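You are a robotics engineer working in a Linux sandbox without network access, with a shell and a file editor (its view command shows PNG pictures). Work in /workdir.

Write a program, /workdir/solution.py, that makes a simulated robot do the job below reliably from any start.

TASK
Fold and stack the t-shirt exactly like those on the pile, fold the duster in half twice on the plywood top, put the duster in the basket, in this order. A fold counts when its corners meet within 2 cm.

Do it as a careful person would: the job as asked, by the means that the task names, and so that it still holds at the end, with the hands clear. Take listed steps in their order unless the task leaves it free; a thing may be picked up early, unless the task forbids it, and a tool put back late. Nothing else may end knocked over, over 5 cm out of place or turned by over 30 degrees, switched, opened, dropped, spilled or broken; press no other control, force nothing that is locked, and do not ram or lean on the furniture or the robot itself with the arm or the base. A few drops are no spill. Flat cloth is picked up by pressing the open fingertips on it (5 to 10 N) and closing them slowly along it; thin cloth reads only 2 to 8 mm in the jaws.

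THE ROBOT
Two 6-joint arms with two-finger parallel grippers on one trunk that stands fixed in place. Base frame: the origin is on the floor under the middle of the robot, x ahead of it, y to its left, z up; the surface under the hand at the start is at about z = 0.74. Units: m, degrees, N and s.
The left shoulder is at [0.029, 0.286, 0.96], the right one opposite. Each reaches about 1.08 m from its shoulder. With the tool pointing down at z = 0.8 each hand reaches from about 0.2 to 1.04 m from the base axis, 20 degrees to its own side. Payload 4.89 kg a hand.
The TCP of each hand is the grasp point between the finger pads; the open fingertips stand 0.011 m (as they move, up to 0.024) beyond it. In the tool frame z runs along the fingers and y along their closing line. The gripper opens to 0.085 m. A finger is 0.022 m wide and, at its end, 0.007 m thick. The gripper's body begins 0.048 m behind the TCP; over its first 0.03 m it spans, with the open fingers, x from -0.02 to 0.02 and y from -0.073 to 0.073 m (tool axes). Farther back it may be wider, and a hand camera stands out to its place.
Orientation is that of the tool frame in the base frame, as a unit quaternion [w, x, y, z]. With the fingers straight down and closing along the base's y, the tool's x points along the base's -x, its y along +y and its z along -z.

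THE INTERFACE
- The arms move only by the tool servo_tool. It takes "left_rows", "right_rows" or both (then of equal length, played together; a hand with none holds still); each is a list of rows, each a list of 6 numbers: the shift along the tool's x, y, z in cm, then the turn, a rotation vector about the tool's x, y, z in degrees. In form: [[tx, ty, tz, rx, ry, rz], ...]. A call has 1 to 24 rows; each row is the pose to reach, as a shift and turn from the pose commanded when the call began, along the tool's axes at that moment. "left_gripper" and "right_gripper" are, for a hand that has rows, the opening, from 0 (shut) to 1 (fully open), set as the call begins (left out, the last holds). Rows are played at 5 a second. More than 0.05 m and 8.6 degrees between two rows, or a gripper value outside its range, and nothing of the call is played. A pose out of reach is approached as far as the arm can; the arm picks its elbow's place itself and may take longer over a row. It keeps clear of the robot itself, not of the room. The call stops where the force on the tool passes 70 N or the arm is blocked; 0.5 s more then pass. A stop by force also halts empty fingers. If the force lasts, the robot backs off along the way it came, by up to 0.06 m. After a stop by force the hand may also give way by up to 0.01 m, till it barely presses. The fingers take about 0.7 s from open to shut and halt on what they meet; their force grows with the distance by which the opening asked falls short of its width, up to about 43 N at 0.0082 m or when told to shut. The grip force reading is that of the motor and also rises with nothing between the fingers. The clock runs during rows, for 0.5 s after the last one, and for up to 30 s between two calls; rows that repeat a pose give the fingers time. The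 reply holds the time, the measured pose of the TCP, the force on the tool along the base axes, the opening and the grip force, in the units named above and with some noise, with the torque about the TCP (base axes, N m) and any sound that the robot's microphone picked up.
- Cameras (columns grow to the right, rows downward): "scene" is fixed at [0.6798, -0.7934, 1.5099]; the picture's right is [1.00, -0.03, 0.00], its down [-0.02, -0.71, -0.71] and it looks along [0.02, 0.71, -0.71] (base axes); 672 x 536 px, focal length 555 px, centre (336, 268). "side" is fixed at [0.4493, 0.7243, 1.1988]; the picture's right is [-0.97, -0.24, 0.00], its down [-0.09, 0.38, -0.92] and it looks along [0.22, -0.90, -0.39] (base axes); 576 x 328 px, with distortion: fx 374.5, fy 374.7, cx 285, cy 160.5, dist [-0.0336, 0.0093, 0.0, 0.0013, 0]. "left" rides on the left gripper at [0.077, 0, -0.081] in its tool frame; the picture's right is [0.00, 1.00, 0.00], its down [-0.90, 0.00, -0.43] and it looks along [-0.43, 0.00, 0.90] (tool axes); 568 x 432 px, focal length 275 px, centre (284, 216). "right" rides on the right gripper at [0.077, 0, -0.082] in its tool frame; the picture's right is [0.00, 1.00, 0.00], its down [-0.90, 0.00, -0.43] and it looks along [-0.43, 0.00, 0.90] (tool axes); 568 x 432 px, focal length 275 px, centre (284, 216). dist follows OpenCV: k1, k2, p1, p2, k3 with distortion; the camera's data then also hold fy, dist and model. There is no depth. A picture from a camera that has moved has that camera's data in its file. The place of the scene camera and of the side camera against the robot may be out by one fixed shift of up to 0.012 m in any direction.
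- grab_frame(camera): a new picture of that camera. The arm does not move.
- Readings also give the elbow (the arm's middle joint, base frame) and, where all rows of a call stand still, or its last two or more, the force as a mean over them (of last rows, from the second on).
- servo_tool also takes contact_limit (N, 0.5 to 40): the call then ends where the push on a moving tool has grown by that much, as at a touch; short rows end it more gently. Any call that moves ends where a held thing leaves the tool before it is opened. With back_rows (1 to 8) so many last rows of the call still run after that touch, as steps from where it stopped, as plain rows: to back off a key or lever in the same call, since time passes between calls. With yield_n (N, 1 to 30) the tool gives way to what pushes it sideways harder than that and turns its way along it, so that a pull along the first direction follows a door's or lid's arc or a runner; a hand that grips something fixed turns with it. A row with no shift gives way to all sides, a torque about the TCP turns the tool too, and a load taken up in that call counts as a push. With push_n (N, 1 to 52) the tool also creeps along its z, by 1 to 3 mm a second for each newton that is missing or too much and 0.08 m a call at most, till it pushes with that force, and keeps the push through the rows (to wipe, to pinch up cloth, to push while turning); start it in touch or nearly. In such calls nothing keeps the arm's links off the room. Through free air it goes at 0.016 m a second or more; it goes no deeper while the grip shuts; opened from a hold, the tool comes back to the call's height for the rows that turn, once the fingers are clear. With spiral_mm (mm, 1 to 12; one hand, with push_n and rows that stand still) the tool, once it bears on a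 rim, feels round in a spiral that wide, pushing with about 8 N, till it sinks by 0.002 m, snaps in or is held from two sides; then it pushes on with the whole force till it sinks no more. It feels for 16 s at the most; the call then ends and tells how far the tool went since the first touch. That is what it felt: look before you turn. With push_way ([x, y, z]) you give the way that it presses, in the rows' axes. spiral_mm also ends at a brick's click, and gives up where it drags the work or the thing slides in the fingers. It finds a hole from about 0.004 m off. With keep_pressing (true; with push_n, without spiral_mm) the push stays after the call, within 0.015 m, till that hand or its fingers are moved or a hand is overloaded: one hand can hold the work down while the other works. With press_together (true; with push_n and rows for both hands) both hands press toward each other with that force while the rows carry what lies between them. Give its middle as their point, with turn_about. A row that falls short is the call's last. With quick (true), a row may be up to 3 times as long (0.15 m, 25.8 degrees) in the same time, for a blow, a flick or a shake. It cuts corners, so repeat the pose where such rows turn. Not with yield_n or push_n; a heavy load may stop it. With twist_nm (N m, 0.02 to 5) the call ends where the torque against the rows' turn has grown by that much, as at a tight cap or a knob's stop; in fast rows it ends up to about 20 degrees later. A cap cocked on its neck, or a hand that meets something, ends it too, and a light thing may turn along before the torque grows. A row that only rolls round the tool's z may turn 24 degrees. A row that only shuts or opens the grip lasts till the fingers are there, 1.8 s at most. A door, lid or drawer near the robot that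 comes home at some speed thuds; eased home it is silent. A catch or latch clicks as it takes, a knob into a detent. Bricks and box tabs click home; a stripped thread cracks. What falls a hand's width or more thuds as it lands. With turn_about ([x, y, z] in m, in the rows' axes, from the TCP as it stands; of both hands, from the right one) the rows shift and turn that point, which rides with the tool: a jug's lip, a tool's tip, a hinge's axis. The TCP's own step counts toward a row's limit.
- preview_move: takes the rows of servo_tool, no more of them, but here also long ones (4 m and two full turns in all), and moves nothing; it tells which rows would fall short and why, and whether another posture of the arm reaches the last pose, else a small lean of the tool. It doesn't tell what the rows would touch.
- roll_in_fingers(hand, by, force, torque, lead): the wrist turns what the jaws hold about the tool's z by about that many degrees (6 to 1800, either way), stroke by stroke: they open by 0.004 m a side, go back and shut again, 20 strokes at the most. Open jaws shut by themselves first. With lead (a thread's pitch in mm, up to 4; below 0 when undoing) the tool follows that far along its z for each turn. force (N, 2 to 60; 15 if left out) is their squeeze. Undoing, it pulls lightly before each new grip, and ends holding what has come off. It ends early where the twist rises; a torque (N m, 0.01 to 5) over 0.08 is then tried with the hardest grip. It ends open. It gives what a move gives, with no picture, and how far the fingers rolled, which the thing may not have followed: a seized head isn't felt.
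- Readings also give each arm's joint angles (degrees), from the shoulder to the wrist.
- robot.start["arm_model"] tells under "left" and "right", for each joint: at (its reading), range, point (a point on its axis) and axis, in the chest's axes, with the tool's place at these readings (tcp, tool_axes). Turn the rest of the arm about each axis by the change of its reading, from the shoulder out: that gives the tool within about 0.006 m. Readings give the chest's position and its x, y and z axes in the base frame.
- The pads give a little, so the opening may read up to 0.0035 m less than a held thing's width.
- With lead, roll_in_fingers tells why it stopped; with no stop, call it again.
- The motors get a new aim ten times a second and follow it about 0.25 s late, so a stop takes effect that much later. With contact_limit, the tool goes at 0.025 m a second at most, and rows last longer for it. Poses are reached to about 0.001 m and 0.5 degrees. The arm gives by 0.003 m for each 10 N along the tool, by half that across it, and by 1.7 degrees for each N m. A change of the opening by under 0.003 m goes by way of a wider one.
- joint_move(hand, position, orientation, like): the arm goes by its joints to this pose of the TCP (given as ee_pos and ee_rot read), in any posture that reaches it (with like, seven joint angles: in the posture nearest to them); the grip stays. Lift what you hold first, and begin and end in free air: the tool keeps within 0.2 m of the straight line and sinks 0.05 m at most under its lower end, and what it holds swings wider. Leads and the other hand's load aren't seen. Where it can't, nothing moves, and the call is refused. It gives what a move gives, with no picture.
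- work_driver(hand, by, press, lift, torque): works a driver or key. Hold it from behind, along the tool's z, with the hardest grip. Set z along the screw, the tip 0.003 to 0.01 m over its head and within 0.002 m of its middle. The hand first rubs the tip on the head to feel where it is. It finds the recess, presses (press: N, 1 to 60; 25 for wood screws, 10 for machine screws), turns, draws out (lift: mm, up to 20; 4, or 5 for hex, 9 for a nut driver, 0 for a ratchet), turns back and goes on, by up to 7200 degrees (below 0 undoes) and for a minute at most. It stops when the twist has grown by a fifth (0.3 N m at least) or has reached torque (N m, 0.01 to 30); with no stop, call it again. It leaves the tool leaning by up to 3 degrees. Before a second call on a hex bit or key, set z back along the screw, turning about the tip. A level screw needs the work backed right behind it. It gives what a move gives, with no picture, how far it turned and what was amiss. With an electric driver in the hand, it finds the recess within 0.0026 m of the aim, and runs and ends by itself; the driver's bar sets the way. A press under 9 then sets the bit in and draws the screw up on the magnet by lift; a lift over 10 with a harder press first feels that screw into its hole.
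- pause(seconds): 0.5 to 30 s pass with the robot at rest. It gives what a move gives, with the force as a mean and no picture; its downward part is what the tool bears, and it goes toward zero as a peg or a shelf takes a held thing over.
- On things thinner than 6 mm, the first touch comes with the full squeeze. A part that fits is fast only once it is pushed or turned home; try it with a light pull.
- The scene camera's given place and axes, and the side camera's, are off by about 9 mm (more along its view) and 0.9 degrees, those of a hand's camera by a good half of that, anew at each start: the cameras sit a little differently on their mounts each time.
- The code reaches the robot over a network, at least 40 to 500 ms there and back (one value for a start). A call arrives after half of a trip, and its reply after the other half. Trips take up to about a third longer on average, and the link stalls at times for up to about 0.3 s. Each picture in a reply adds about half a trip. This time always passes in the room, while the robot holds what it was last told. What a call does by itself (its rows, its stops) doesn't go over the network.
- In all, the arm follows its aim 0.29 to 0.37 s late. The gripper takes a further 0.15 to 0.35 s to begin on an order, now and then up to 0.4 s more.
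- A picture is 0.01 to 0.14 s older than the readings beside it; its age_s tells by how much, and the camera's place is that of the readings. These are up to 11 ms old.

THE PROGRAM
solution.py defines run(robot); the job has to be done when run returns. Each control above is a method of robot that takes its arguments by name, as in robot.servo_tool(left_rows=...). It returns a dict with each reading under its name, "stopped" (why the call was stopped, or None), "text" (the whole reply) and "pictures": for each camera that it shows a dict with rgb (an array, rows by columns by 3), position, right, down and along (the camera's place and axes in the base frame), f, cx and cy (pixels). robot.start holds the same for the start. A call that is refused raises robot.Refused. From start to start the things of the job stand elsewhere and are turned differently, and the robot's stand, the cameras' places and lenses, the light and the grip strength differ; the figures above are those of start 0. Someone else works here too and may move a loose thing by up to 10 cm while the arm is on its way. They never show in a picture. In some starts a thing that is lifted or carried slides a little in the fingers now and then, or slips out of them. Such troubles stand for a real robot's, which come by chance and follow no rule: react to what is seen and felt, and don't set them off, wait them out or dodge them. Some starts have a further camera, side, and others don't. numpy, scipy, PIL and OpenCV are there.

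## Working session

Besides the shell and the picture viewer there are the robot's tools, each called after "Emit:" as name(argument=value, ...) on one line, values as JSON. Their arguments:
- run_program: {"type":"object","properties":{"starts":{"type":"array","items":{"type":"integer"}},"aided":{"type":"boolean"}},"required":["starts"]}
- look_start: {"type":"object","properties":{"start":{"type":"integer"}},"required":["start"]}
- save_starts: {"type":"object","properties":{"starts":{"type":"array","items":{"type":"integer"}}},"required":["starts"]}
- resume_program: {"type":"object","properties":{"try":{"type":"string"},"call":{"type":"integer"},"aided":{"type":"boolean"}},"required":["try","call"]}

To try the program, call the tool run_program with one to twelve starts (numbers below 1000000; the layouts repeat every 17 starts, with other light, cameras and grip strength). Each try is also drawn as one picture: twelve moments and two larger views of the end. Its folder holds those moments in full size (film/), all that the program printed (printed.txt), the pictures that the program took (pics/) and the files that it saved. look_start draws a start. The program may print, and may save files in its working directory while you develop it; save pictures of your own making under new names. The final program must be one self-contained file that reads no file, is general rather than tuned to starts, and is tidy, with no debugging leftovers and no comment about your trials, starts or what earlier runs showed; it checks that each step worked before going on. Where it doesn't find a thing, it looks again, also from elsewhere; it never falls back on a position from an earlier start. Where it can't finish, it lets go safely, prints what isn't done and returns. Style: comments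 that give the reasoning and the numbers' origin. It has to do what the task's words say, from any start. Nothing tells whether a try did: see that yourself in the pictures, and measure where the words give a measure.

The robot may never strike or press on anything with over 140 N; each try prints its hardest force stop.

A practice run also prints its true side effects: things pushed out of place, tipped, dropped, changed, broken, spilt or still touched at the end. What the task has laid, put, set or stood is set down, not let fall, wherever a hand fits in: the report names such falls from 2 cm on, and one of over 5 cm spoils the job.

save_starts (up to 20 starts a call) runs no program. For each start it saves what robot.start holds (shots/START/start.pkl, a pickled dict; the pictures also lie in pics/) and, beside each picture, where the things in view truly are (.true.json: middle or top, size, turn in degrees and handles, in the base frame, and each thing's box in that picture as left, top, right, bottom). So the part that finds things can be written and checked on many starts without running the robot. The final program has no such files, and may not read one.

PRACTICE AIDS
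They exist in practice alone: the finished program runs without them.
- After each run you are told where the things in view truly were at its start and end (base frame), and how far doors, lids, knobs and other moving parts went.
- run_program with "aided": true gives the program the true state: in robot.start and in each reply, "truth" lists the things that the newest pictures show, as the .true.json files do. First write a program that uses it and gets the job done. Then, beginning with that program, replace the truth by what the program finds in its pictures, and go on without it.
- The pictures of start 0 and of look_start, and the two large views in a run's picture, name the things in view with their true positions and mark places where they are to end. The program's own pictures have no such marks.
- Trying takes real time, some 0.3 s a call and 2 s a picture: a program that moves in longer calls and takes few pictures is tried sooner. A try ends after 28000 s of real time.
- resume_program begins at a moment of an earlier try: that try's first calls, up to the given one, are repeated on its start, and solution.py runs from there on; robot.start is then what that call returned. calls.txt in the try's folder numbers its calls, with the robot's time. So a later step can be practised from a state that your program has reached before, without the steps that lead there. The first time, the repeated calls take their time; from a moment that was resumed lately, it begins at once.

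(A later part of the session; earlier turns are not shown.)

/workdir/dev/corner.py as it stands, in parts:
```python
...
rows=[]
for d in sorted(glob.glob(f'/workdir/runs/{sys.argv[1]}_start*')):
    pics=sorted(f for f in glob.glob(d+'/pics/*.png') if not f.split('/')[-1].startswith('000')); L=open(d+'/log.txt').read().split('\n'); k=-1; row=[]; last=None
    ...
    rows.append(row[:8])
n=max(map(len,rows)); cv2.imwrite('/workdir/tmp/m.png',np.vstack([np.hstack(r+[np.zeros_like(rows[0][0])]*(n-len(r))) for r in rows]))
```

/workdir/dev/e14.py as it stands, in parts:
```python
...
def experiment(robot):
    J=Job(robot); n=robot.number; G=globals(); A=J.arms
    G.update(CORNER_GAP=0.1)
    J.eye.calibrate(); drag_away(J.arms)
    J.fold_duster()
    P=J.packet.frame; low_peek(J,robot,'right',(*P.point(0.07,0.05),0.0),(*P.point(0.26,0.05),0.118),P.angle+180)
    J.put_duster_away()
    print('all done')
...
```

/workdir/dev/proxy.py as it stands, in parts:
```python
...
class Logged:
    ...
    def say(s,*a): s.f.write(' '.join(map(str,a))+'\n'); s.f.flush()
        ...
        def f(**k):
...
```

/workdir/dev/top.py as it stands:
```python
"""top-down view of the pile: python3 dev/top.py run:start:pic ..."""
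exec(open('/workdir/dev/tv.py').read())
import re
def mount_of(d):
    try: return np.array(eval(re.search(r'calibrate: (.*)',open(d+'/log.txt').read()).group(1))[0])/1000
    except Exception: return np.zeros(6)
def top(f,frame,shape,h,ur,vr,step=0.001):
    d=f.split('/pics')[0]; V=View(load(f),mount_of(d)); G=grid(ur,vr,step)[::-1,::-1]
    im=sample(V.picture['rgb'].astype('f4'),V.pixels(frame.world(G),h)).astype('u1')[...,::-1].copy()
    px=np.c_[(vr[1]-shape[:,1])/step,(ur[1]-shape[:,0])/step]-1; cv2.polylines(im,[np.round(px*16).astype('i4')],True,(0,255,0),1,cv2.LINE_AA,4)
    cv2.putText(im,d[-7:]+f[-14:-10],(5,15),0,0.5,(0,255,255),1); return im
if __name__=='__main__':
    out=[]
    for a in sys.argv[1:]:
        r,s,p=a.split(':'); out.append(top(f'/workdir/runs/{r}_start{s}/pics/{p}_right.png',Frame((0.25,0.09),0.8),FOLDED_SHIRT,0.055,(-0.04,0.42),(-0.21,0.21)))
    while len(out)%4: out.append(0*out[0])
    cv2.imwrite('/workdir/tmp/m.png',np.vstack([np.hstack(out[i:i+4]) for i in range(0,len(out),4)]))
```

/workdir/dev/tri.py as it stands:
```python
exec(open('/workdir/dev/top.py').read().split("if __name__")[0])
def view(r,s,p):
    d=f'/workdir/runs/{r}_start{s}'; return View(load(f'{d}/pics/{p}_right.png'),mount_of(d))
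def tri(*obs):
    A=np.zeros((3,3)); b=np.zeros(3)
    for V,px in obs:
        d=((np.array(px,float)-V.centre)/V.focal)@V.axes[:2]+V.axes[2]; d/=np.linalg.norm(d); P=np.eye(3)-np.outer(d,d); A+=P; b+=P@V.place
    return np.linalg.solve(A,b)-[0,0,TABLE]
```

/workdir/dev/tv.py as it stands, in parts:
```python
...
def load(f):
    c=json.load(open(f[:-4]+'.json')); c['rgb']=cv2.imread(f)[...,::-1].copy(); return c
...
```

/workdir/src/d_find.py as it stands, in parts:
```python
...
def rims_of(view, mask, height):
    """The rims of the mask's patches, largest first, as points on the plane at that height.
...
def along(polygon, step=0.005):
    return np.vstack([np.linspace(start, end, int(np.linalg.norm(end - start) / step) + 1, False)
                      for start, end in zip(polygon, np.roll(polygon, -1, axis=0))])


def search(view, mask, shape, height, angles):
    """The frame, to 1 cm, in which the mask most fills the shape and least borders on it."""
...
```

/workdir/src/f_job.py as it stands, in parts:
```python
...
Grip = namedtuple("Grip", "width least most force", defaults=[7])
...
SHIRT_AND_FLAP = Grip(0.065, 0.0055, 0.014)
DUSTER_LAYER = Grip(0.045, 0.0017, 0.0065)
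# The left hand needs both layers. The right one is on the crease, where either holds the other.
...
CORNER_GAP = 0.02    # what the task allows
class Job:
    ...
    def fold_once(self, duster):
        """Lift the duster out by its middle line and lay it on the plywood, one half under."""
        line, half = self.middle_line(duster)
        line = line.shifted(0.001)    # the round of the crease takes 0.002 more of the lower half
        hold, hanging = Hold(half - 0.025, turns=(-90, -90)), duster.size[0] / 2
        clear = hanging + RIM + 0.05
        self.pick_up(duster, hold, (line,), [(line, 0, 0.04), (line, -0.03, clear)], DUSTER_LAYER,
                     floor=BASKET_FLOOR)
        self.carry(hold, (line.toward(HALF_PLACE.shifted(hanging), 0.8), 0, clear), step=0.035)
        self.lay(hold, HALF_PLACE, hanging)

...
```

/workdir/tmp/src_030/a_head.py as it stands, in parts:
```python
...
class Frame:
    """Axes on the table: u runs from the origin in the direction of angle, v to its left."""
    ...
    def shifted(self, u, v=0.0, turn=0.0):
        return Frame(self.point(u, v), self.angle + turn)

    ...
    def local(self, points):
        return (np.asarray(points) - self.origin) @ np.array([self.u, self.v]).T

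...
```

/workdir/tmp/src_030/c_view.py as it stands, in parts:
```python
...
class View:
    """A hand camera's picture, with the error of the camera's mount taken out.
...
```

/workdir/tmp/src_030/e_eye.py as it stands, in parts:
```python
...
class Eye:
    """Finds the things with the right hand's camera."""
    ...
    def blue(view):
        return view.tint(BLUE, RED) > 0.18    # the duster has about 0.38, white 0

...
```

View /workdir/runs/031_start489/film.png

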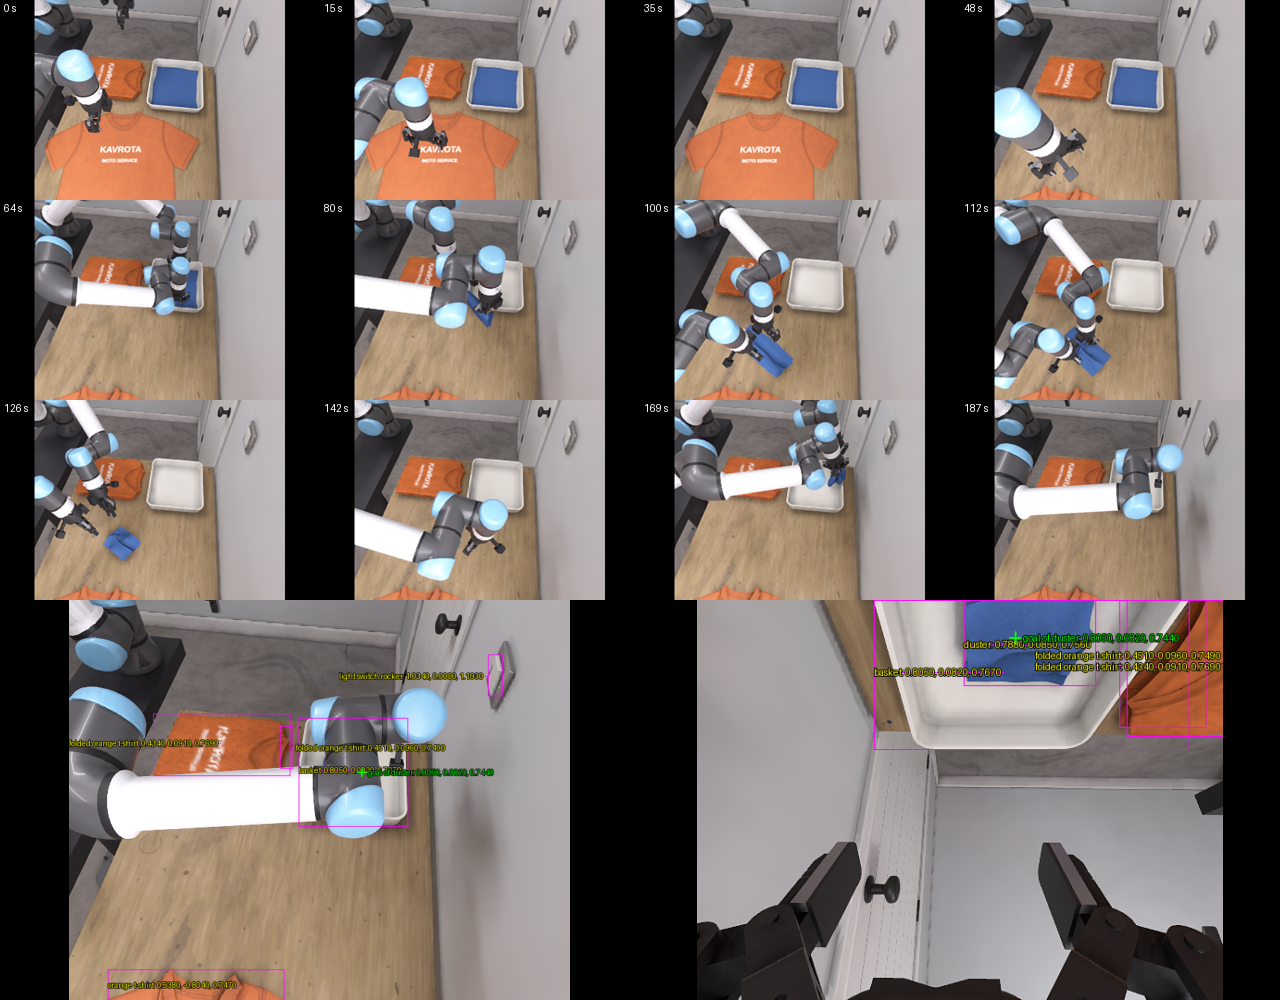

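```bash
cd /workdir && cat > dev/where.py <<'EOF'
"""first-fold pinch positions in the duster's own frame (outline fitted to a common one): python3 dev/where.py NNN..."""
exec(open('/workdir/dev/tri.py').read())
ref=None
for d in [d for r in sys.argv[1:] for d in sorted(glob.glob(f'/workdir/runs/{r}_start*'))]:
    pics=sorted(f for f in glob.glob(d+'/pics/*.png') if not f.split('/')[-1].startswith('000'))
    L=open(d+'/log.txt').read().split('\n'); k=-1; F=None; out=None
    for i,l in enumerate(L):
        if re.match(r'#\d+ picture',l):
            k+=1; m=re.search(r'find_duster: (\[.*?\]) ([-\d.]+) size \[(0\.2|0\.12).*worst (\[.*?\])',L[i+1])
            if m and m.group(3)=='0.2' and F is None:
                V=View(load(pics[k]),mount_of(d)); rim=rims_of(V,Eye.blue(V),0.007)[0][0]; F=Frame(eval(m.group(1)),float(m.group(2)))
                if ref is None: ref=F.local(rim); tree=cKDTree(along(ref,0.0003))
                x=least_squares(lambda t:tree.query(Frame(t[:2],100*t[2]).local(rim))[0],np.r_[F.origin,F.angle/100],diff_step=None,x_scale=0.001,method='lm').x
                G=Frame(x[:2],100*x[2])
            elif m and m.group(3)=='0.12': out=m.group(4); break
        if F is not None and ' shut ' in l:
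            P=np.array([eval(p) for p in re.findall(r'[lr] (\[[^]]*\]) F',l)]); o=re.findall(r'o(0\.\d+)',l)
        if F is not None and 'let_go' in l and 'let_go' not in L[i-1]: Fz=[eval(p)[2] for p in re.findall(r'F(\[[^]]*\])',L[i-1])]
    if out and len(P)==2: print(d[-12:],int(d.split('start')[1])%17,np.round(1000*G.local(P[:,:2]),1).tolist(),o,Fz,out,round(F.angle-G.angle,1))
EOF
python3 dev/where.py 030 029 028 027 026 025 024 023 022 031 2>&1 | tail -60; grep -E "^#(1|14|15|16|17|18|19|20|21|22|23|24|25|26|27|30|37) " runs/031_start478/log.txt | cut -c1-70
```

```text
030_start442 0 [[0.9, 123.8], [0.3, -116.9]] ['0.0026', '0.0026'] [-0.2, -0.4] [0.003, 0.005, 0.007] 0.0
030_start443 1 [[0.8, 124.4], [0.2, -116.0]] ['0.0032', '0.0025'] [-0.3, 0.0] [0.003, 0.007, 0.008] -0.2
030_start450 8 [[0.9, 123.8], [0.0, -115.4]] ['0.003', '0.0027'] [0.2, -0.1] [0.003, 0.005, 0.005] -0.3
030_start474 15 [[1.5, 124.8], [-0.7, -116.5]] ['0.0022', '0.0031'] [-0.1, 0.0] [0.004, 0.006, 0.017] -0.3
029_start457 15 [[0.5, 124.7], [-0.7, -115.5]] ['0.0024', '0.003'] [-0.2, -0.1] [0.002, 0.005, 0.006] -0.2
029_start458 16 [[1.7, 124.1], [0.4, -117.0]] ['0.0025', '0.0026'] [0.0, -0.4] [0.003, 0.006, 0.007] -0.1
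028_start422 14 [[1.4, 124.5], [-0.1, -116.8]] ['0.003', '0.0027'] [0.5, -0.5] [0.002, 0.006, 0.007] -0.1
028_start423 15 [[2.0, 124.4], [0.6, -115.8]] ['0.0019', '0.0029'] [-0.4, -0.1] [0.004, 0.008, 0.021] -0.0
028_start424 16 [[1.0, 123.4], [-1.2, -114.8]] ['0.0021', '0.0024'] [0.3, 0.4] [0.004, 0.006, 0.015] -0.5
028_start425 0 [[0.4, 124.6], [0.6, -116.5]] ['0.0025', '0.0028'] [0.5, 0.2] [0.002, 0.005, 0.006] -0.1
027_start420 12 [[0.6, 123.5], [-1.1, -115.8]] ['0.003', '0.0024'] [0.2, -1.0] [0.003, 0.005, 0.006] -0.3
027_start421 13 [[0.5, 125.1], [0.6, -115.9]] ['0.0027', '0.003'] [0.1, 0.4] [0.002, 0.005, 0.007] 0.0
027_start422 14 [[-0.2, 123.2], [1.4, -115.9]] ['0.0025', '0.0032'] [0.5, 0.8] [0.002, 0.005, 0.006] 0.1
027_start423 15 [[1.1, 124.4], [0.6, -115.8]] ['0.0023', '0.0032'] [1.3, 0.2] [0.002, 0.006, 0.009] -0.2
026_start416 8 [[1.1, 123.8], [0.0, -115.4]] ['0.0023', '0.0022'] [0.8, -0.1] [0.002, 0.005, 0.006] -0.3
026_start417 9 [[0.9, 123.7], [-1.7, -116.4]] ['0.0031', '0.0024'] [-0.4, -1.0] [0.002, 0.006, 0.007] -0.3
026_start418 10 [[1.0, 124.1], [0.3, -115.8]] ['0.0026', '0.0027'] [0.8, 0.5] [0.002, 0.005, 0.007] -0.0
026_start419 11 [[0.6, 123.9], [-0.1, -116.4]] ['0.0023', '0.0027'] [0.3, -0.1] [0.002, 0.006, 0.007] -0.2
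025_start412 4 [[-0.6, 125.4], [0.2, -116.7]] ['0.0028', '0.0027'] [-0.7, -0.6] [0.002, 0.006, 0.007] 0.0
025_start413 5 [[0.6, 124.6], [-0.6, -118.0]] ['0.0025', '0.0026'] [-0.5, 0.9] [0.003, 0.005, 0.006] -0.3
025_start414 6 [[0.9, 125.0], [0.4, -116.4]] ['0.0025', '0.0027'] [-0.7, -0.1] [0.002, 0.007, 0.009] -0.1
025_start415 7 [[-0.3, 124.4], [-0.2, -116.3]] ['0.0031', '0.0026'] [-0.1, 0.5] [0.003, 0.007, 0.008] -0.2
024_start408 0 [[-0.3, 124.0], [0.6, -116.3]] ['0.0026', '0.0034'] [0.0, 0.1] [0.002, 0.005, 0.007] -0.1
024_start409 1 [[0.3, 125.0], [-0.7, -116.3]] ['0.0029', '0.0029'] [-0.6, -0.4] [0.002, 0.005, 0.006] -0.2
024_start410 2 [[0.9, 125.8], [-1.3, -116.6]] ['0.0029', '0.0029'] [0.4, -0.6] [0.002, 0.004, 0.005] -0.3
024_start411 3 [[-0.2, 124.2], [0.0, -116.0]] ['0.0027', '0.0027'] [0.7, 0.2] [0.002, 0.004, 0.006] 0.1
023_start404 13 [[0.5, 125.0], [-0.1, -116.0]] ['0.003', '0.0028'] [-0.5, -0.2] [0.002, 0.004, 0.005] -0.2
023_start405 14 [[0.5, 124.5], [0.7, -115.7]] ['0.0022', '0.0034'] [-0.2, 0.0] [0.003, 0.005, 0.007] -0.2
023_start406 15 [[2.1, 124.1], [0.8, -116.2]] ['0.0025', '0.0029'] [0.4, 0.8] [0.002, 0.004, 0.005] -0.2
023_start407 16 [[0.9, 123.8], [0.9, -116.4]] ['0.003', '0.003'] [-0.7, -0.8] [0.002, 0.005, 0.006] -0.2
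022_start400 9 [[0.3, 124.6], [-0.5, -116.7]] ['0.0027', '0.003'] [-0.6, -0.5] [0.003, 0.004, 0.007] -0.3
022_start401 10 [[1.6, 124.9], [0.6, -116.0]] ['0.0024', '0.0026'] [0.3, -0.3] [0.002, 0.006, 0.007] -0.1
022_start402 11 [[-0.3, 123.9], [0.5, -115.6]] ['0.0035', '0.0027'] [0.1, 0.4] [0.001, 0.008, 0.012] 0.1
022_start403 12 [[1.4, 124.0], [0.7, -116.4]] ['0.0032', '0.0029'] [1.4, -0.1] [0.002, 0.005, 0.006] -0.2
031_start476 0 [[1.9, 124.4], [2.2, -116.8]] ['0.0028', '0.0022'] [0.2, -0.8] [0.002, 0.004, 0.006] 0.2
031_start477 1 [[3.1, 124.1], [2.7, -116.0]] ['0.003', '0.0023'] [0.5, 1.9] [0.005, 0.014, 0.026] 0.2
031_start478 2 [[1.2, 125.1], [2.7, -114.4]] ['0.0026', '0.0023'] [0.5, 1.2] [0.007, 0.012, 0.019] 0.2
031_start481 5 [[1.6, 124.5], [2.7, -115.9]] ['0.0028', '0.0028'] [0.1, -0.5] [0.003, 0.008, 0.015] 0.3
031_start484 8 [[2.2, 123.2], [1.4, -115.2]] ['0.0028', '0.0018'] [-0.1, -0.3] [0.002, 0.005, 0.009] -0.1
031_start485 9 [[0.9, 124.1], [1.6, -116.1]] ['0.0028', '0.0025'] [-0.7, -0.2] [0.003, 0.005, 0.007] 0.1
031_start488 12 [[2.5, 123.6], [2.7, -115.6]] ['0.0031', '0.0023'] [0.3, 1.6] [0.005, 0.013, 0.023] 0.1
031_start489 13 [[1.2, 123.2], [2.0, -114.8]] ['0.0028', '0.0028'] [0.4, 0.2] [0.004, 0.007, 0.012] 0.0
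#1 [3s t=3.2] calibrate/picture_from/go | l [0.421, 0.331, 1.093] F[0.
#14 [54s t=38.3] new/pinch/go | r [0.549, -0.737, 0.774] F[0.3, -0.6, 
#15 [91s t=41.1] drag_away/new/pinch push | r [0.55, -0.74, 0.765] F[0
#16 [154s t=43.6] new/pinch/slide_fingers push | r [0.55, -0.741, 0.76
#17 [236s t=46.1] new/pinch/slide_fingers shut | r [0.55, -0.74, 0.766
#18 [459s t=49.2] experiment/drag_away/go | r [0.5, -1.101, 0.864] F[0
#19 [495s t=51.5] drag_away/let_go/go | r [0.5, -1.101, 0.864] F[-0.1,
#20 [498s t=53.9] drag_away/let_go/go | r [0.498, -1.1, 1.068] F[0.9, 
#21 [502s t=58.0] <genexpr>/picture_from/go | l [0.421, 0.331, 1.093] 
#22 [507s t=62.1] <genexpr>/picture_from/go | l [0.421, 0.331, 1.093] 
#23 picture right
#24 [515s t=68.1] fold_once/pick_up/go | l [0.66, 0.248, 1.003] F[0.6,
#25 [520s t=73.2] fold_once/pick_up/go | l [0.841, 0.187, 0.851] F[-0.
#26 picture right
#27 [526s t=76.0] new/pinch/go | l [0.84, 0.187, 0.778] F[-0.4, -0.2, 
#30 [577s t=86.8] new/pinch/slide_fingers shut | l [0.842, 0.187, 0.77
#37 [662s t=106.5] lay/let_go/go | l [0.443, -0.325, 0.893] F[-0.3, 0.
```

```bash
cd /workdir && cat > dev/low.py <<'EOF'
"""low close-ups of the packet's far end: python3 dev/low.py NNN"""
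import sys,re,glob,cv2,numpy as np
out=[]
for d in sorted(glob.glob(f'/workdir/runs/{sys.argv[1]}_start*')):
    pics=sorted(f for f in glob.glob(d+'/pics/*.png') if not f.split('/')[-1].startswith('000'))
    L=open(d+'/log.txt').read().split('\n'); k=-1
    for i,l in enumerate(L):
        if not re.match(r'#\d+ picture',l): continue
        k+=1
        if L[i+1].strip()=='low':
            im=cv2.imread(pics[k])[::-1,::-1][60:160,204:364]; im=cv2.resize(im,None,fx=4,fy=4,interpolation=cv2.INTER_CUBIC)
            g=cv2.cvtColor(im,cv2.COLOR_BGR2LAB); g[...,0]=cv2.createCLAHE(2,(2,2)).apply(g[...,0]); im=cv2.cvtColor(g,cv2.COLOR_LAB2BGR)
            cv2.putText(im,d[-3:],(3,14),0,0.5,(0,255,255),1); out.append(im)
while len(out)%3: out.append(0*out[0])
cv2.imwrite('/workdir/tmp/m.png',np.vstack([np.hstack(out[i:i+3]) for i in range(0,len(out),3)]))
EOF
python3 dev/low.py 031; cp tmp/m.png tmp/low.png; python3 dev/corner.py 031
```

```text
(no output)
```

View /workdir/tmp/low.png

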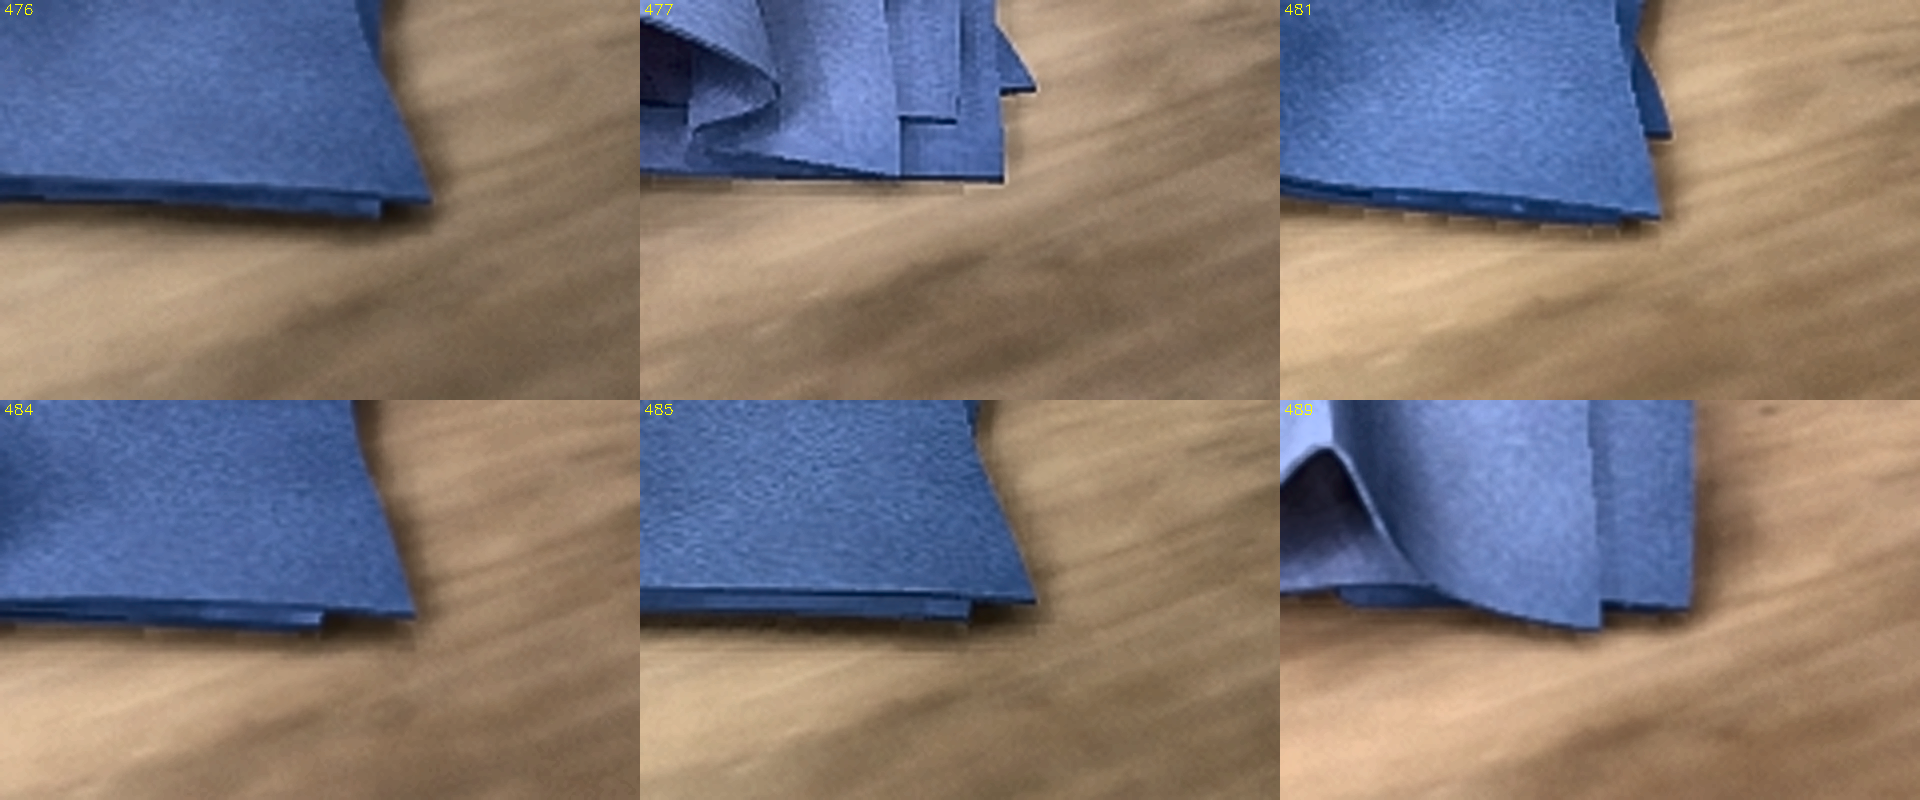

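View /workdir/tmp/m.png

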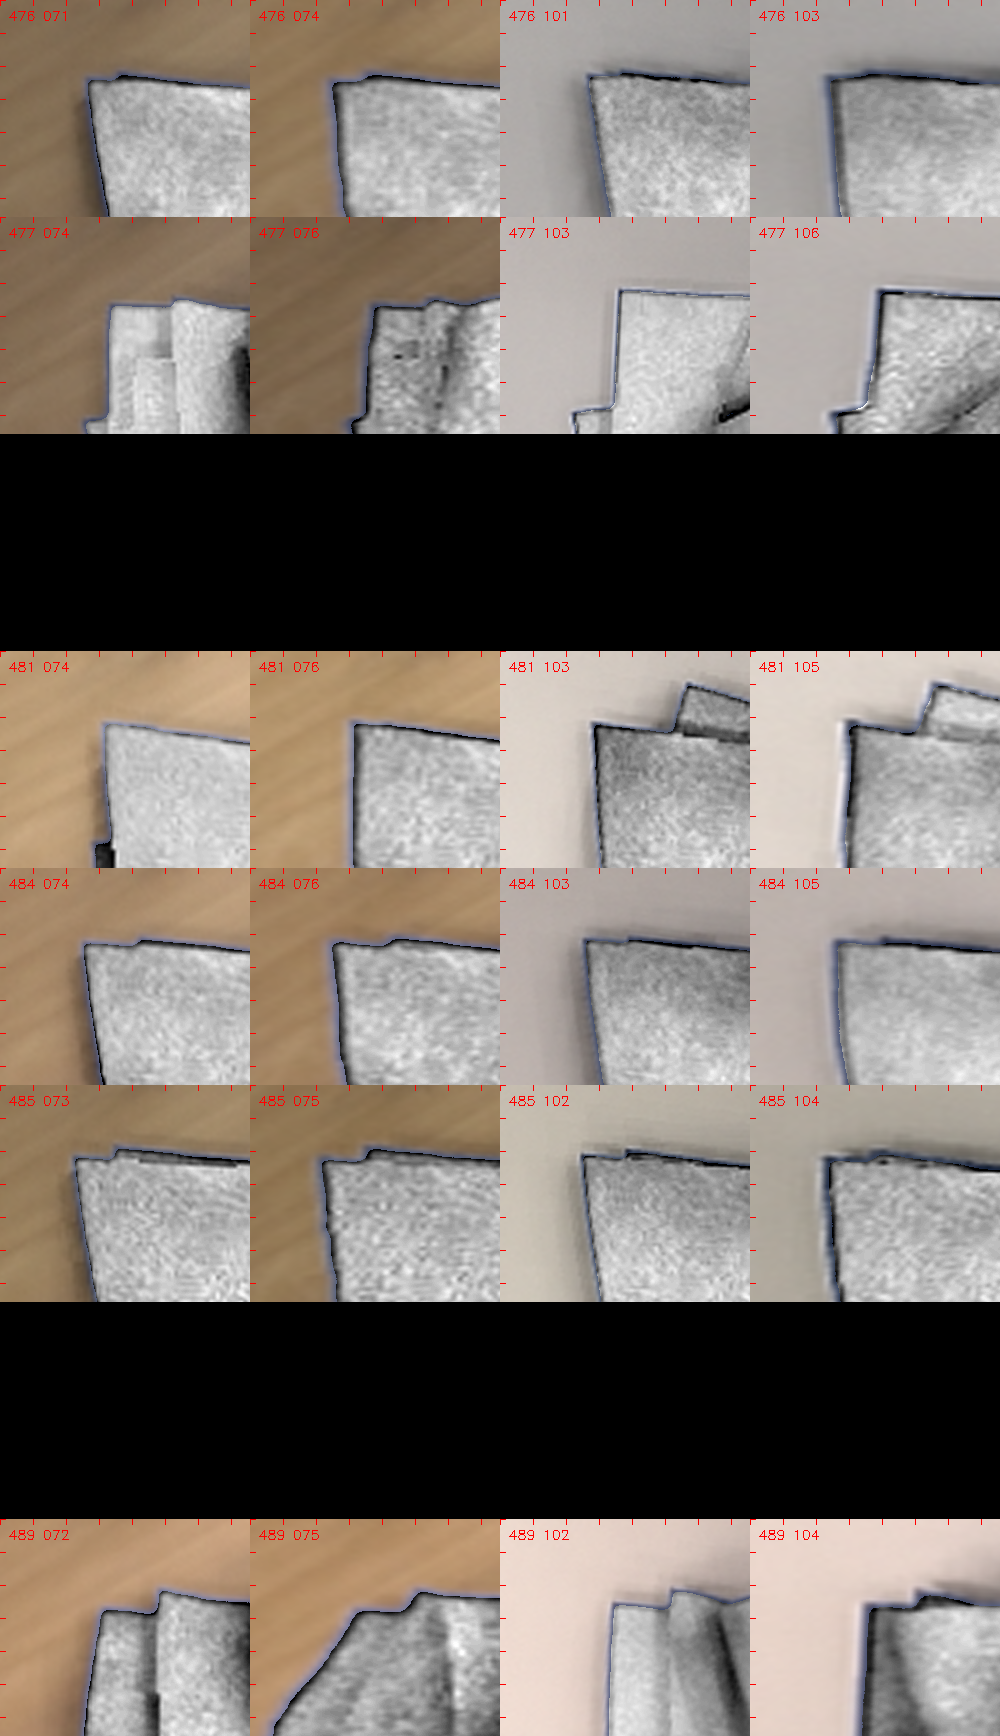

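```bash
cd /workdir && cp tmp/src_030/d_find.py src/d_find.py && python3 - <<'EOF'
p='src/f_job.py'; s=open(p).read()
s=s.replace('''        line = line.shifted(0.001)    # the round of the crease takes 0.002 more of the lower half
''','')
s=s.replace("DUSTER_LAYER = Grip(0.045,","DUSTER_LAYER = Grip(0.051,")
open(p,'w').write(s)
s=open('dev/e14.py').read()
s=s.replace("    G.update(CORNER_GAP=0.1)\n","""    s1,w,s2=[(3.5,.051,3),(-4.5,.051,-3),(3.5,.051,-3),(-4.5,.051,3),(5,.051,0),(-3,.045,0),(0,.051,0),(3.5,.056,0)][n%8]
    G.update(CORNER_GAP=0.1,DUSTER_LAYER=DUSTER_LAYER._replace(width=w)); robot.say('vary',s1,w,s2)
    old=Job.middle_line
    def line(duster,turn=0):
        f,half=old(duster,turn); return f.shifted((s2 if turn else s1)/1000),half
    Job.middle_line=staticmethod(line)
    def step(self,name,seen,find,act,find_result):
        act(seen); return find_result()
    Job.step=step
""")
open('dev/e15.py','w').write(s)
EOF
diff -r tmp/src_030 src; dev/build.sh dev/proxy.py dev/peek.py dev/watch.py dev/e15.py; python3 dev/m7.py 0 2>&1 | tail -3
```

```text
diff -r tmp/src_030/f_job.py src/f_job.py
32c32
< DUSTER_LAYER = Grip(0.045, 0.0017, 0.0065)
---
> DUSTER_LAYER = Grip(0.051, 0.0017, 0.0065)
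372,374c372,375
<         """As on the plywood, but with the shorter run and the smaller tilt that there is room for.
<         It ends a little past the middle, so that the leaning hands stay clear of the near rim."""
<         self.draw_down(hold, self.basket.frame.shifted(0.005 - hanging / 2), SLANT,
---
>         """As on the plywood, but with the smaller tilt and the run that there is room for. That is
>         two thirds as long, so it slants more for the same way across. It ends a little past the
>         middle, so that the leaning hands stay clear of the near rim."""
>         self.draw_down(hold, self.basket.frame.shifted(0.005 - hanging / 2), 1.5 * SLANT,
built
      !! arms: 0.024 w1-upper [-7, -20, 0, 113, 93, 90, -7.0] [7, 21, 0, 93, 108, 98, -52.0]
all done
time 159 calls 62
```

Emit:
run_program(starts=[496,497,498,499,500,501,502,503])

```text
start 496: the program ran to its end; ended at 189 s after 84 calls; force stops 0; side effects: wash cloth is still touched; picture: runs/032_start496/film.png
truly, at the start (base frame, m): orange t-shirt middle [0.595, -0.475, 0.742]; duster middle [0.792, 0.105, 0.745]; plywood top top [0.63, -0.675, 0.74], turned -90.0 degrees; wash basket top [0.792, 0.103, 0.744], turned -91.0 degrees; basket middle [0.792, 0.103, 0.767], turned -91.0 degrees; folded orange t-shirt middle [0.434, 0.091, 0.769], turned -89.0 degrees; folded orange t-shirt middle [0.451, 0.096, 0.749], turned -91.0 degrees
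truly, at the end (base frame, m): orange t-shirt middle [0.538, -0.832, 0.745]; duster middle [0.593, -0.317, 0.746]; plywood top top [0.63, -0.675, 0.74], turned -90.0 degrees; wash basket top [0.793, 0.103, 0.744], turned -91.0 degrees; basket middle [0.793, 0.103, 0.767], turned -91.0 degrees; folded orange t-shirt middle [0.434, 0.091, 0.769], turned -89.0 degrees; folded orange t-shirt middle [0.451, 0.096, 0.749], turned -91.0 degrees
truly, parts that move: green flat box left side turns from 90 (shut) to 0 (open) degrees: 0 at the start, 0 to 0 on the way, 0 at the end; green flat box left back ear turns from 90 (shut) to 0 (open) degrees: 0 at the start, 0 to 0 on the way, 0 at the end; green flat box left front ear turns from 90 (shut) to 0 (open) degrees: -0 at the start, -0 to -0 on the way, -0 at the end; green flat box left lid wing turns from 90 (shut) to 0 (open) degrees: 0 at the start, 0 to 0 on the way, 0 at the end; green flat box back wall turns from 90 (shut) to 0 (open) degrees: -0 at the start, -0 to -0 on the way, -0 at the end; green flat box front wall turns from 90 (shut) to 0 (open) degrees: -0 at the start, -0 to -0 on the way, -0 at the end; green flat box lid turns from 90 (shut) to 0 (open) degrees: 0 at the start, 0 to 0 on the way, 0 at the end; green flat box wall top turns from 90 (shut) to 0 (open) degrees: -0 at the start, -0 to -0 on the way, -0 at the end
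crashed, see log

start 497: the program ran to its end; ended at 248 s after 91 calls; force stops 0; side effects: none; picture: runs/032_start497/film.png
truly, at the start (base frame, m): orange t-shirt middle [0.592, -0.475, 0.742]; duster middle [0.818, 0.065, 0.745]; plywood top top [0.63, -0.675, 0.74], turned -90.0 degrees; wash basket top [0.819, 0.064, 0.744], turned -87.0 degrees; folded orange t-shirt middle [0.433, 0.091, 0.769], turned -89.0 degrees; folded orange t-shirt middle [0.451, 0.096, 0.749], turned -91.0 degrees; basket middle [0.819, 0.064, 0.767], turned -87.0 degrees
truly, at the end (base frame, m): orange t-shirt middle [0.536, -0.838, 0.744]; duster middle [0.812, 0.073, 0.75]; plywood top top [0.63, -0.675, 0.74], turned -90.0 degrees; wash basket top [0.819, 0.064, 0.744], turned -87.0 degrees; light switch rocker middle [1.034, 0.0, 1.193], turned to 7.0 degrees (shut -7.0, open 7.0); basket middle [0.819, 0.064, 0.767], turned -87.0 degrees; folded orange t-shirt middle [0.433, 0.091, 0.769], turned -89.0 degrees; folded orange t-shirt middle [0.451, 0.096, 0.749], turned -91.0 degrees
truly, parts that move: light switch rocker turns from -7 (shut) to 7 (open) degrees: 7 at the start, 7 to 7 on the way, 7 at the end
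all done

start 498: the program ran to its end; ended at 191 s after 82 calls; force stops 0; side effects: none; picture: runs/032_start498/film.png
truly, at the start (base frame, m): orange t-shirt middle [0.594, -0.445, 0.742]; duster middle [0.826, 0.07, 0.745]; plywood top top [0.63, -0.675, 0.74], turned -90.0 degrees; wash basket top [0.827, 0.068, 0.744], turned -92.0 degrees; folded orange t-shirt middle [0.433, 0.091, 0.769], turned -89.0 degrees; folded orange t-shirt middle [0.451, 0.096, 0.749], turned -91.0 degrees
truly, at the end (base frame, m): orange t-shirt middle [0.538, -0.807, 0.746]; duster middle [0.818, 0.076, 0.748]; wash basket top [0.827, 0.068, 0.744], turned -92.0 degrees; light switch rocker middle [1.034, 0.0, 1.193], turned to 7.0 degrees (shut -7.0, open 7.0); basket middle [0.827, 0.068, 0.767], turned -92.0 degrees; folded orange t-shirt middle [0.433, 0.091, 0.769], turned -89.0 degrees; folded orange t-shirt middle [0.451, 0.096, 0.749], turned -91.0 degrees
truly, parts that move: light switch rocker turns from -7 (shut) to 7 (open) degrees: 7 at the start, 7 to 7 on the way, 7 at the end
all done

start 499: the program ran to its end; ended at 195 s after 81 calls; force stops 0; side effects: none; picture: runs/032_start499/film.png
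truly, at the start (base frame, m): orange t-shirt middle [0.596, -0.445, 0.742]; duster middle [0.816, 0.069, 0.745]; plywood top top [0.63, -0.675, 0.74], turned -90.0 degrees; wash basket top [0.817, 0.068, 0.744], turned -92.0 degrees; folded orange t-shirt middle [0.434, 0.091, 0.769], turned -89.0 degrees; folded orange t-shirt middle [0.451, 0.096, 0.749], turned -91.0 degrees
truly, at the end (base frame, m): orange t-shirt middle [0.541, -0.804, 0.745]; duster middle [0.81, 0.072, 0.749]; plywood top top [0.63, -0.675, 0.74], turned -90.0 degrees; wash basket top [0.817, 0.067, 0.744], turned -92.0 degrees; light switch rocker middle [1.034, 0.0, 1.193], turned to 7.0 degrees (shut -7.0, open 7.0); basket middle [0.817, 0.067, 0.767], turned -92.0 degrees; folded orange t-shirt middle [0.434, 0.091, 0.769], turned -89.0 degrees; folded orange t-shirt middle [0.451, 0.096, 0.749], turned -91.0 degrees
truly, parts that move: light switch rocker turns from -7 (shut) to 7 (open) degrees: 7 at the start, 7 to 7 on the way, 7 at the end
all done

start 500: the program ran to its end; ended at 199 s after 81 calls; force stops 0; side effects: none; picture: runs/032_start500/film.png
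truly, at the start (base frame, m): orange t-shirt middle [0.593, -0.445, 0.742]; duster middle [0.831, 0.079, 0.745]; plywood top top [0.63, -0.675, 0.74], turned -90.0 degrees; wash basket top [0.832, 0.077, 0.744], turned -96.0 degrees; folded orange t-shirt middle [0.433, 0.091, 0.769], turned -89.0 degrees; folded orange t-shirt middle [0.451, 0.096, 0.749], turned -91.0 degrees
truly, at the end (base frame, m): orange t-shirt middle [0.535, -0.807, 0.746]; duster middle [0.825, 0.08, 0.749]; plywood top top [0.63, -0.675, 0.74], turned -90.0 degrees; wash basket top [0.832, 0.077, 0.744], turned -96.0 degrees; light switch rocker middle [1.034, 0.0, 1.193], turned to 7.0 degrees (shut -7.0, open 7.0); basket middle [0.832, 0.077, 0.767], turned -96.0 degrees; folded orange t-shirt middle [0.433, 0.091, 0.769], turned -89.0 degrees; folded orange t-shirt middle [0.451, 0.096, 0.749], turned -91.0 degrees
truly, parts that move: light switch rocker turns from -7 (shut) to 7 (open) degrees: 7 at the start, 7 to 7 on the way, 7 at the end
all done

start 501: the program ran to its end; ended at 225 s after 91 calls; force stops 0; side effects: none; picture: runs/032_start501/film.png
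truly, at the start (base frame, m): orange t-shirt middle [0.595, -0.445, 0.742]; duster middle [0.852, 0.065, 0.745]; plywood top top [0.63, -0.675, 0.74], turned -90.0 degrees; wash basket top [0.853, 0.064, 0.744], turned -86.0 degrees; folded orange t-shirt middle [0.434, 0.091, 0.769], turned -89.0 degrees; folded orange t-shirt middle [0.451, 0.096, 0.749], turned -91.0 degrees; basket middle [0.853, 0.064, 0.767], turned -86.0 degrees
truly, at the end (base frame, m): orange t-shirt middle [0.544, -0.807, 0.746]; duster middle [0.843, 0.063, 0.751]; plywood top top [0.63, -0.675, 0.74], turned -90.0 degrees; wash basket top [0.853, 0.064, 0.744], turned -86.0 degrees; light switch rocker middle [1.034, 0.0, 1.193], turned to 7.0 degrees (shut -7.0, open 7.0); basket middle [0.853, 0.064, 0.767], turned -86.0 degrees; folded orange t-shirt middle [0.434, 0.091, 0.769], turned -89.0 degrees; folded orange t-shirt middle [0.451, 0.096, 0.749], turned -91.0 degrees
truly, parts that move: light switch rocker turns from -7 (shut) to 7 (open) degrees: 7 at the start, 7 to 7 on the way, 7 at the end
all done

start 502: the program ran to its end; ended at 193 s after 81 calls; force stops 0; side effects: none; picture: runs/032_start502/film.png
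truly, at the start (base frame, m): orange t-shirt middle [0.595, -0.475, 0.742]; duster middle [0.803, 0.104, 0.745]; plywood top top [0.63, -0.675, 0.74], turned -90.0 degrees; wash basket top [0.804, 0.103, 0.744], turned -91.0 degrees; basket middle [0.804, 0.103, 0.767], turned -91.0 degrees; folded orange t-shirt middle [0.434, 0.091, 0.769], turned -89.0 degrees; folded orange t-shirt middle [0.451, 0.096, 0.749], turned -91.0 degrees
truly, at the end (base frame, m): orange t-shirt middle [0.546, -0.807, 0.745]; duster middle [0.797, 0.1, 0.749]; wash basket top [0.804, 0.103, 0.744], turned -91.0 degrees; light switch rocker middle [1.034, 0.0, 1.193], turned to 7.0 degrees (shut -7.0, open 7.0); basket middle [0.804, 0.103, 0.767], turned -91.0 degrees; folded orange t-shirt middle [0.434, 0.091, 0.769], turned -89.0 degrees; folded orange t-shirt middle [0.451, 0.096, 0.749], turned -91.0 degrees
truly, parts that move: light switch rocker turns from -7 (shut) to 7 (open) degrees: 7 at the start, 7 to 7 on the way, 7 at the end
all done

start 503: the program ran to its end; ended at 200 s after 82 calls; force stops 0; side effects: none; picture: runs/032_start503/film.png
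truly, at the start (base frame, m): orange t-shirt middle [0.596, -0.445, 0.742]; duster middle [0.827, 0.072, 0.745]; plywood top top [0.63, -0.675, 0.74], turned -90.0 degrees; wash basket top [0.828, 0.07, 0.744], turned -84.0 degrees; basket middle [0.828, 0.07, 0.767], turned -84.0 degrees; folded orange t-shirt middle [0.434, 0.091, 0.769], turned -89.0 degrees; folded orange t-shirt middle [0.451, 0.096, 0.749], turned -91.0 degrees
truly, at the end (base frame, m): orange t-shirt middle [0.545, -0.808, 0.746]; duster middle [0.82, 0.07, 0.749]; plywood top top [0.63, -0.675, 0.74], turned -90.0 degrees; wash basket top [0.828, 0.07, 0.744], turned -84.0 degrees; basket middle [0.828, 0.07, 0.767], turned -84.0 degrees; folded orange t-shirt middle [0.434, 0.091, 0.769], turned -89.0 degrees; folded orange t-shirt middle [0.451, 0.096, 0.749], turned -91.0 degrees
truly, parts that move: green flat box left side turns from 90 (shut) to 0 (open) degrees: 0 at the start, 0 to 0 on the way, 0 at the end; green flat box left back ear turns from 90 (shut) to 0 (open) degrees: 0 at the start, 0 to 0 on the way, 0 at the end; green flat box left front ear turns from 90 (shut) to 0 (open) degrees: -0 at the start, -0 to -0 on the way, -0 at the end; green flat box left lid wing turns from 90 (shut) to 0 (open) degrees: 0 at the start, 0 to 0 on the way, 0 at the end; green flat box back wall turns from 90 (shut) to 0 (open) degrees: -0 at the start, -0 to -0 on the way, -0 at the end; green flat box front wall turns from 90 (shut) to 0 (open) degrees: -0 at the start, -0 to -0 on the way, -0 at the end; green flat box lid turns from 90 (shut) to 0 (open) degrees: 0 at the start, 0 to 0 on the way, 0 at the end; green flat box wall top turns from 90 (shut) to 0 (open) degrees: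 -0 at the start, -0 to -0 on the way, -0 at the end
all done
```

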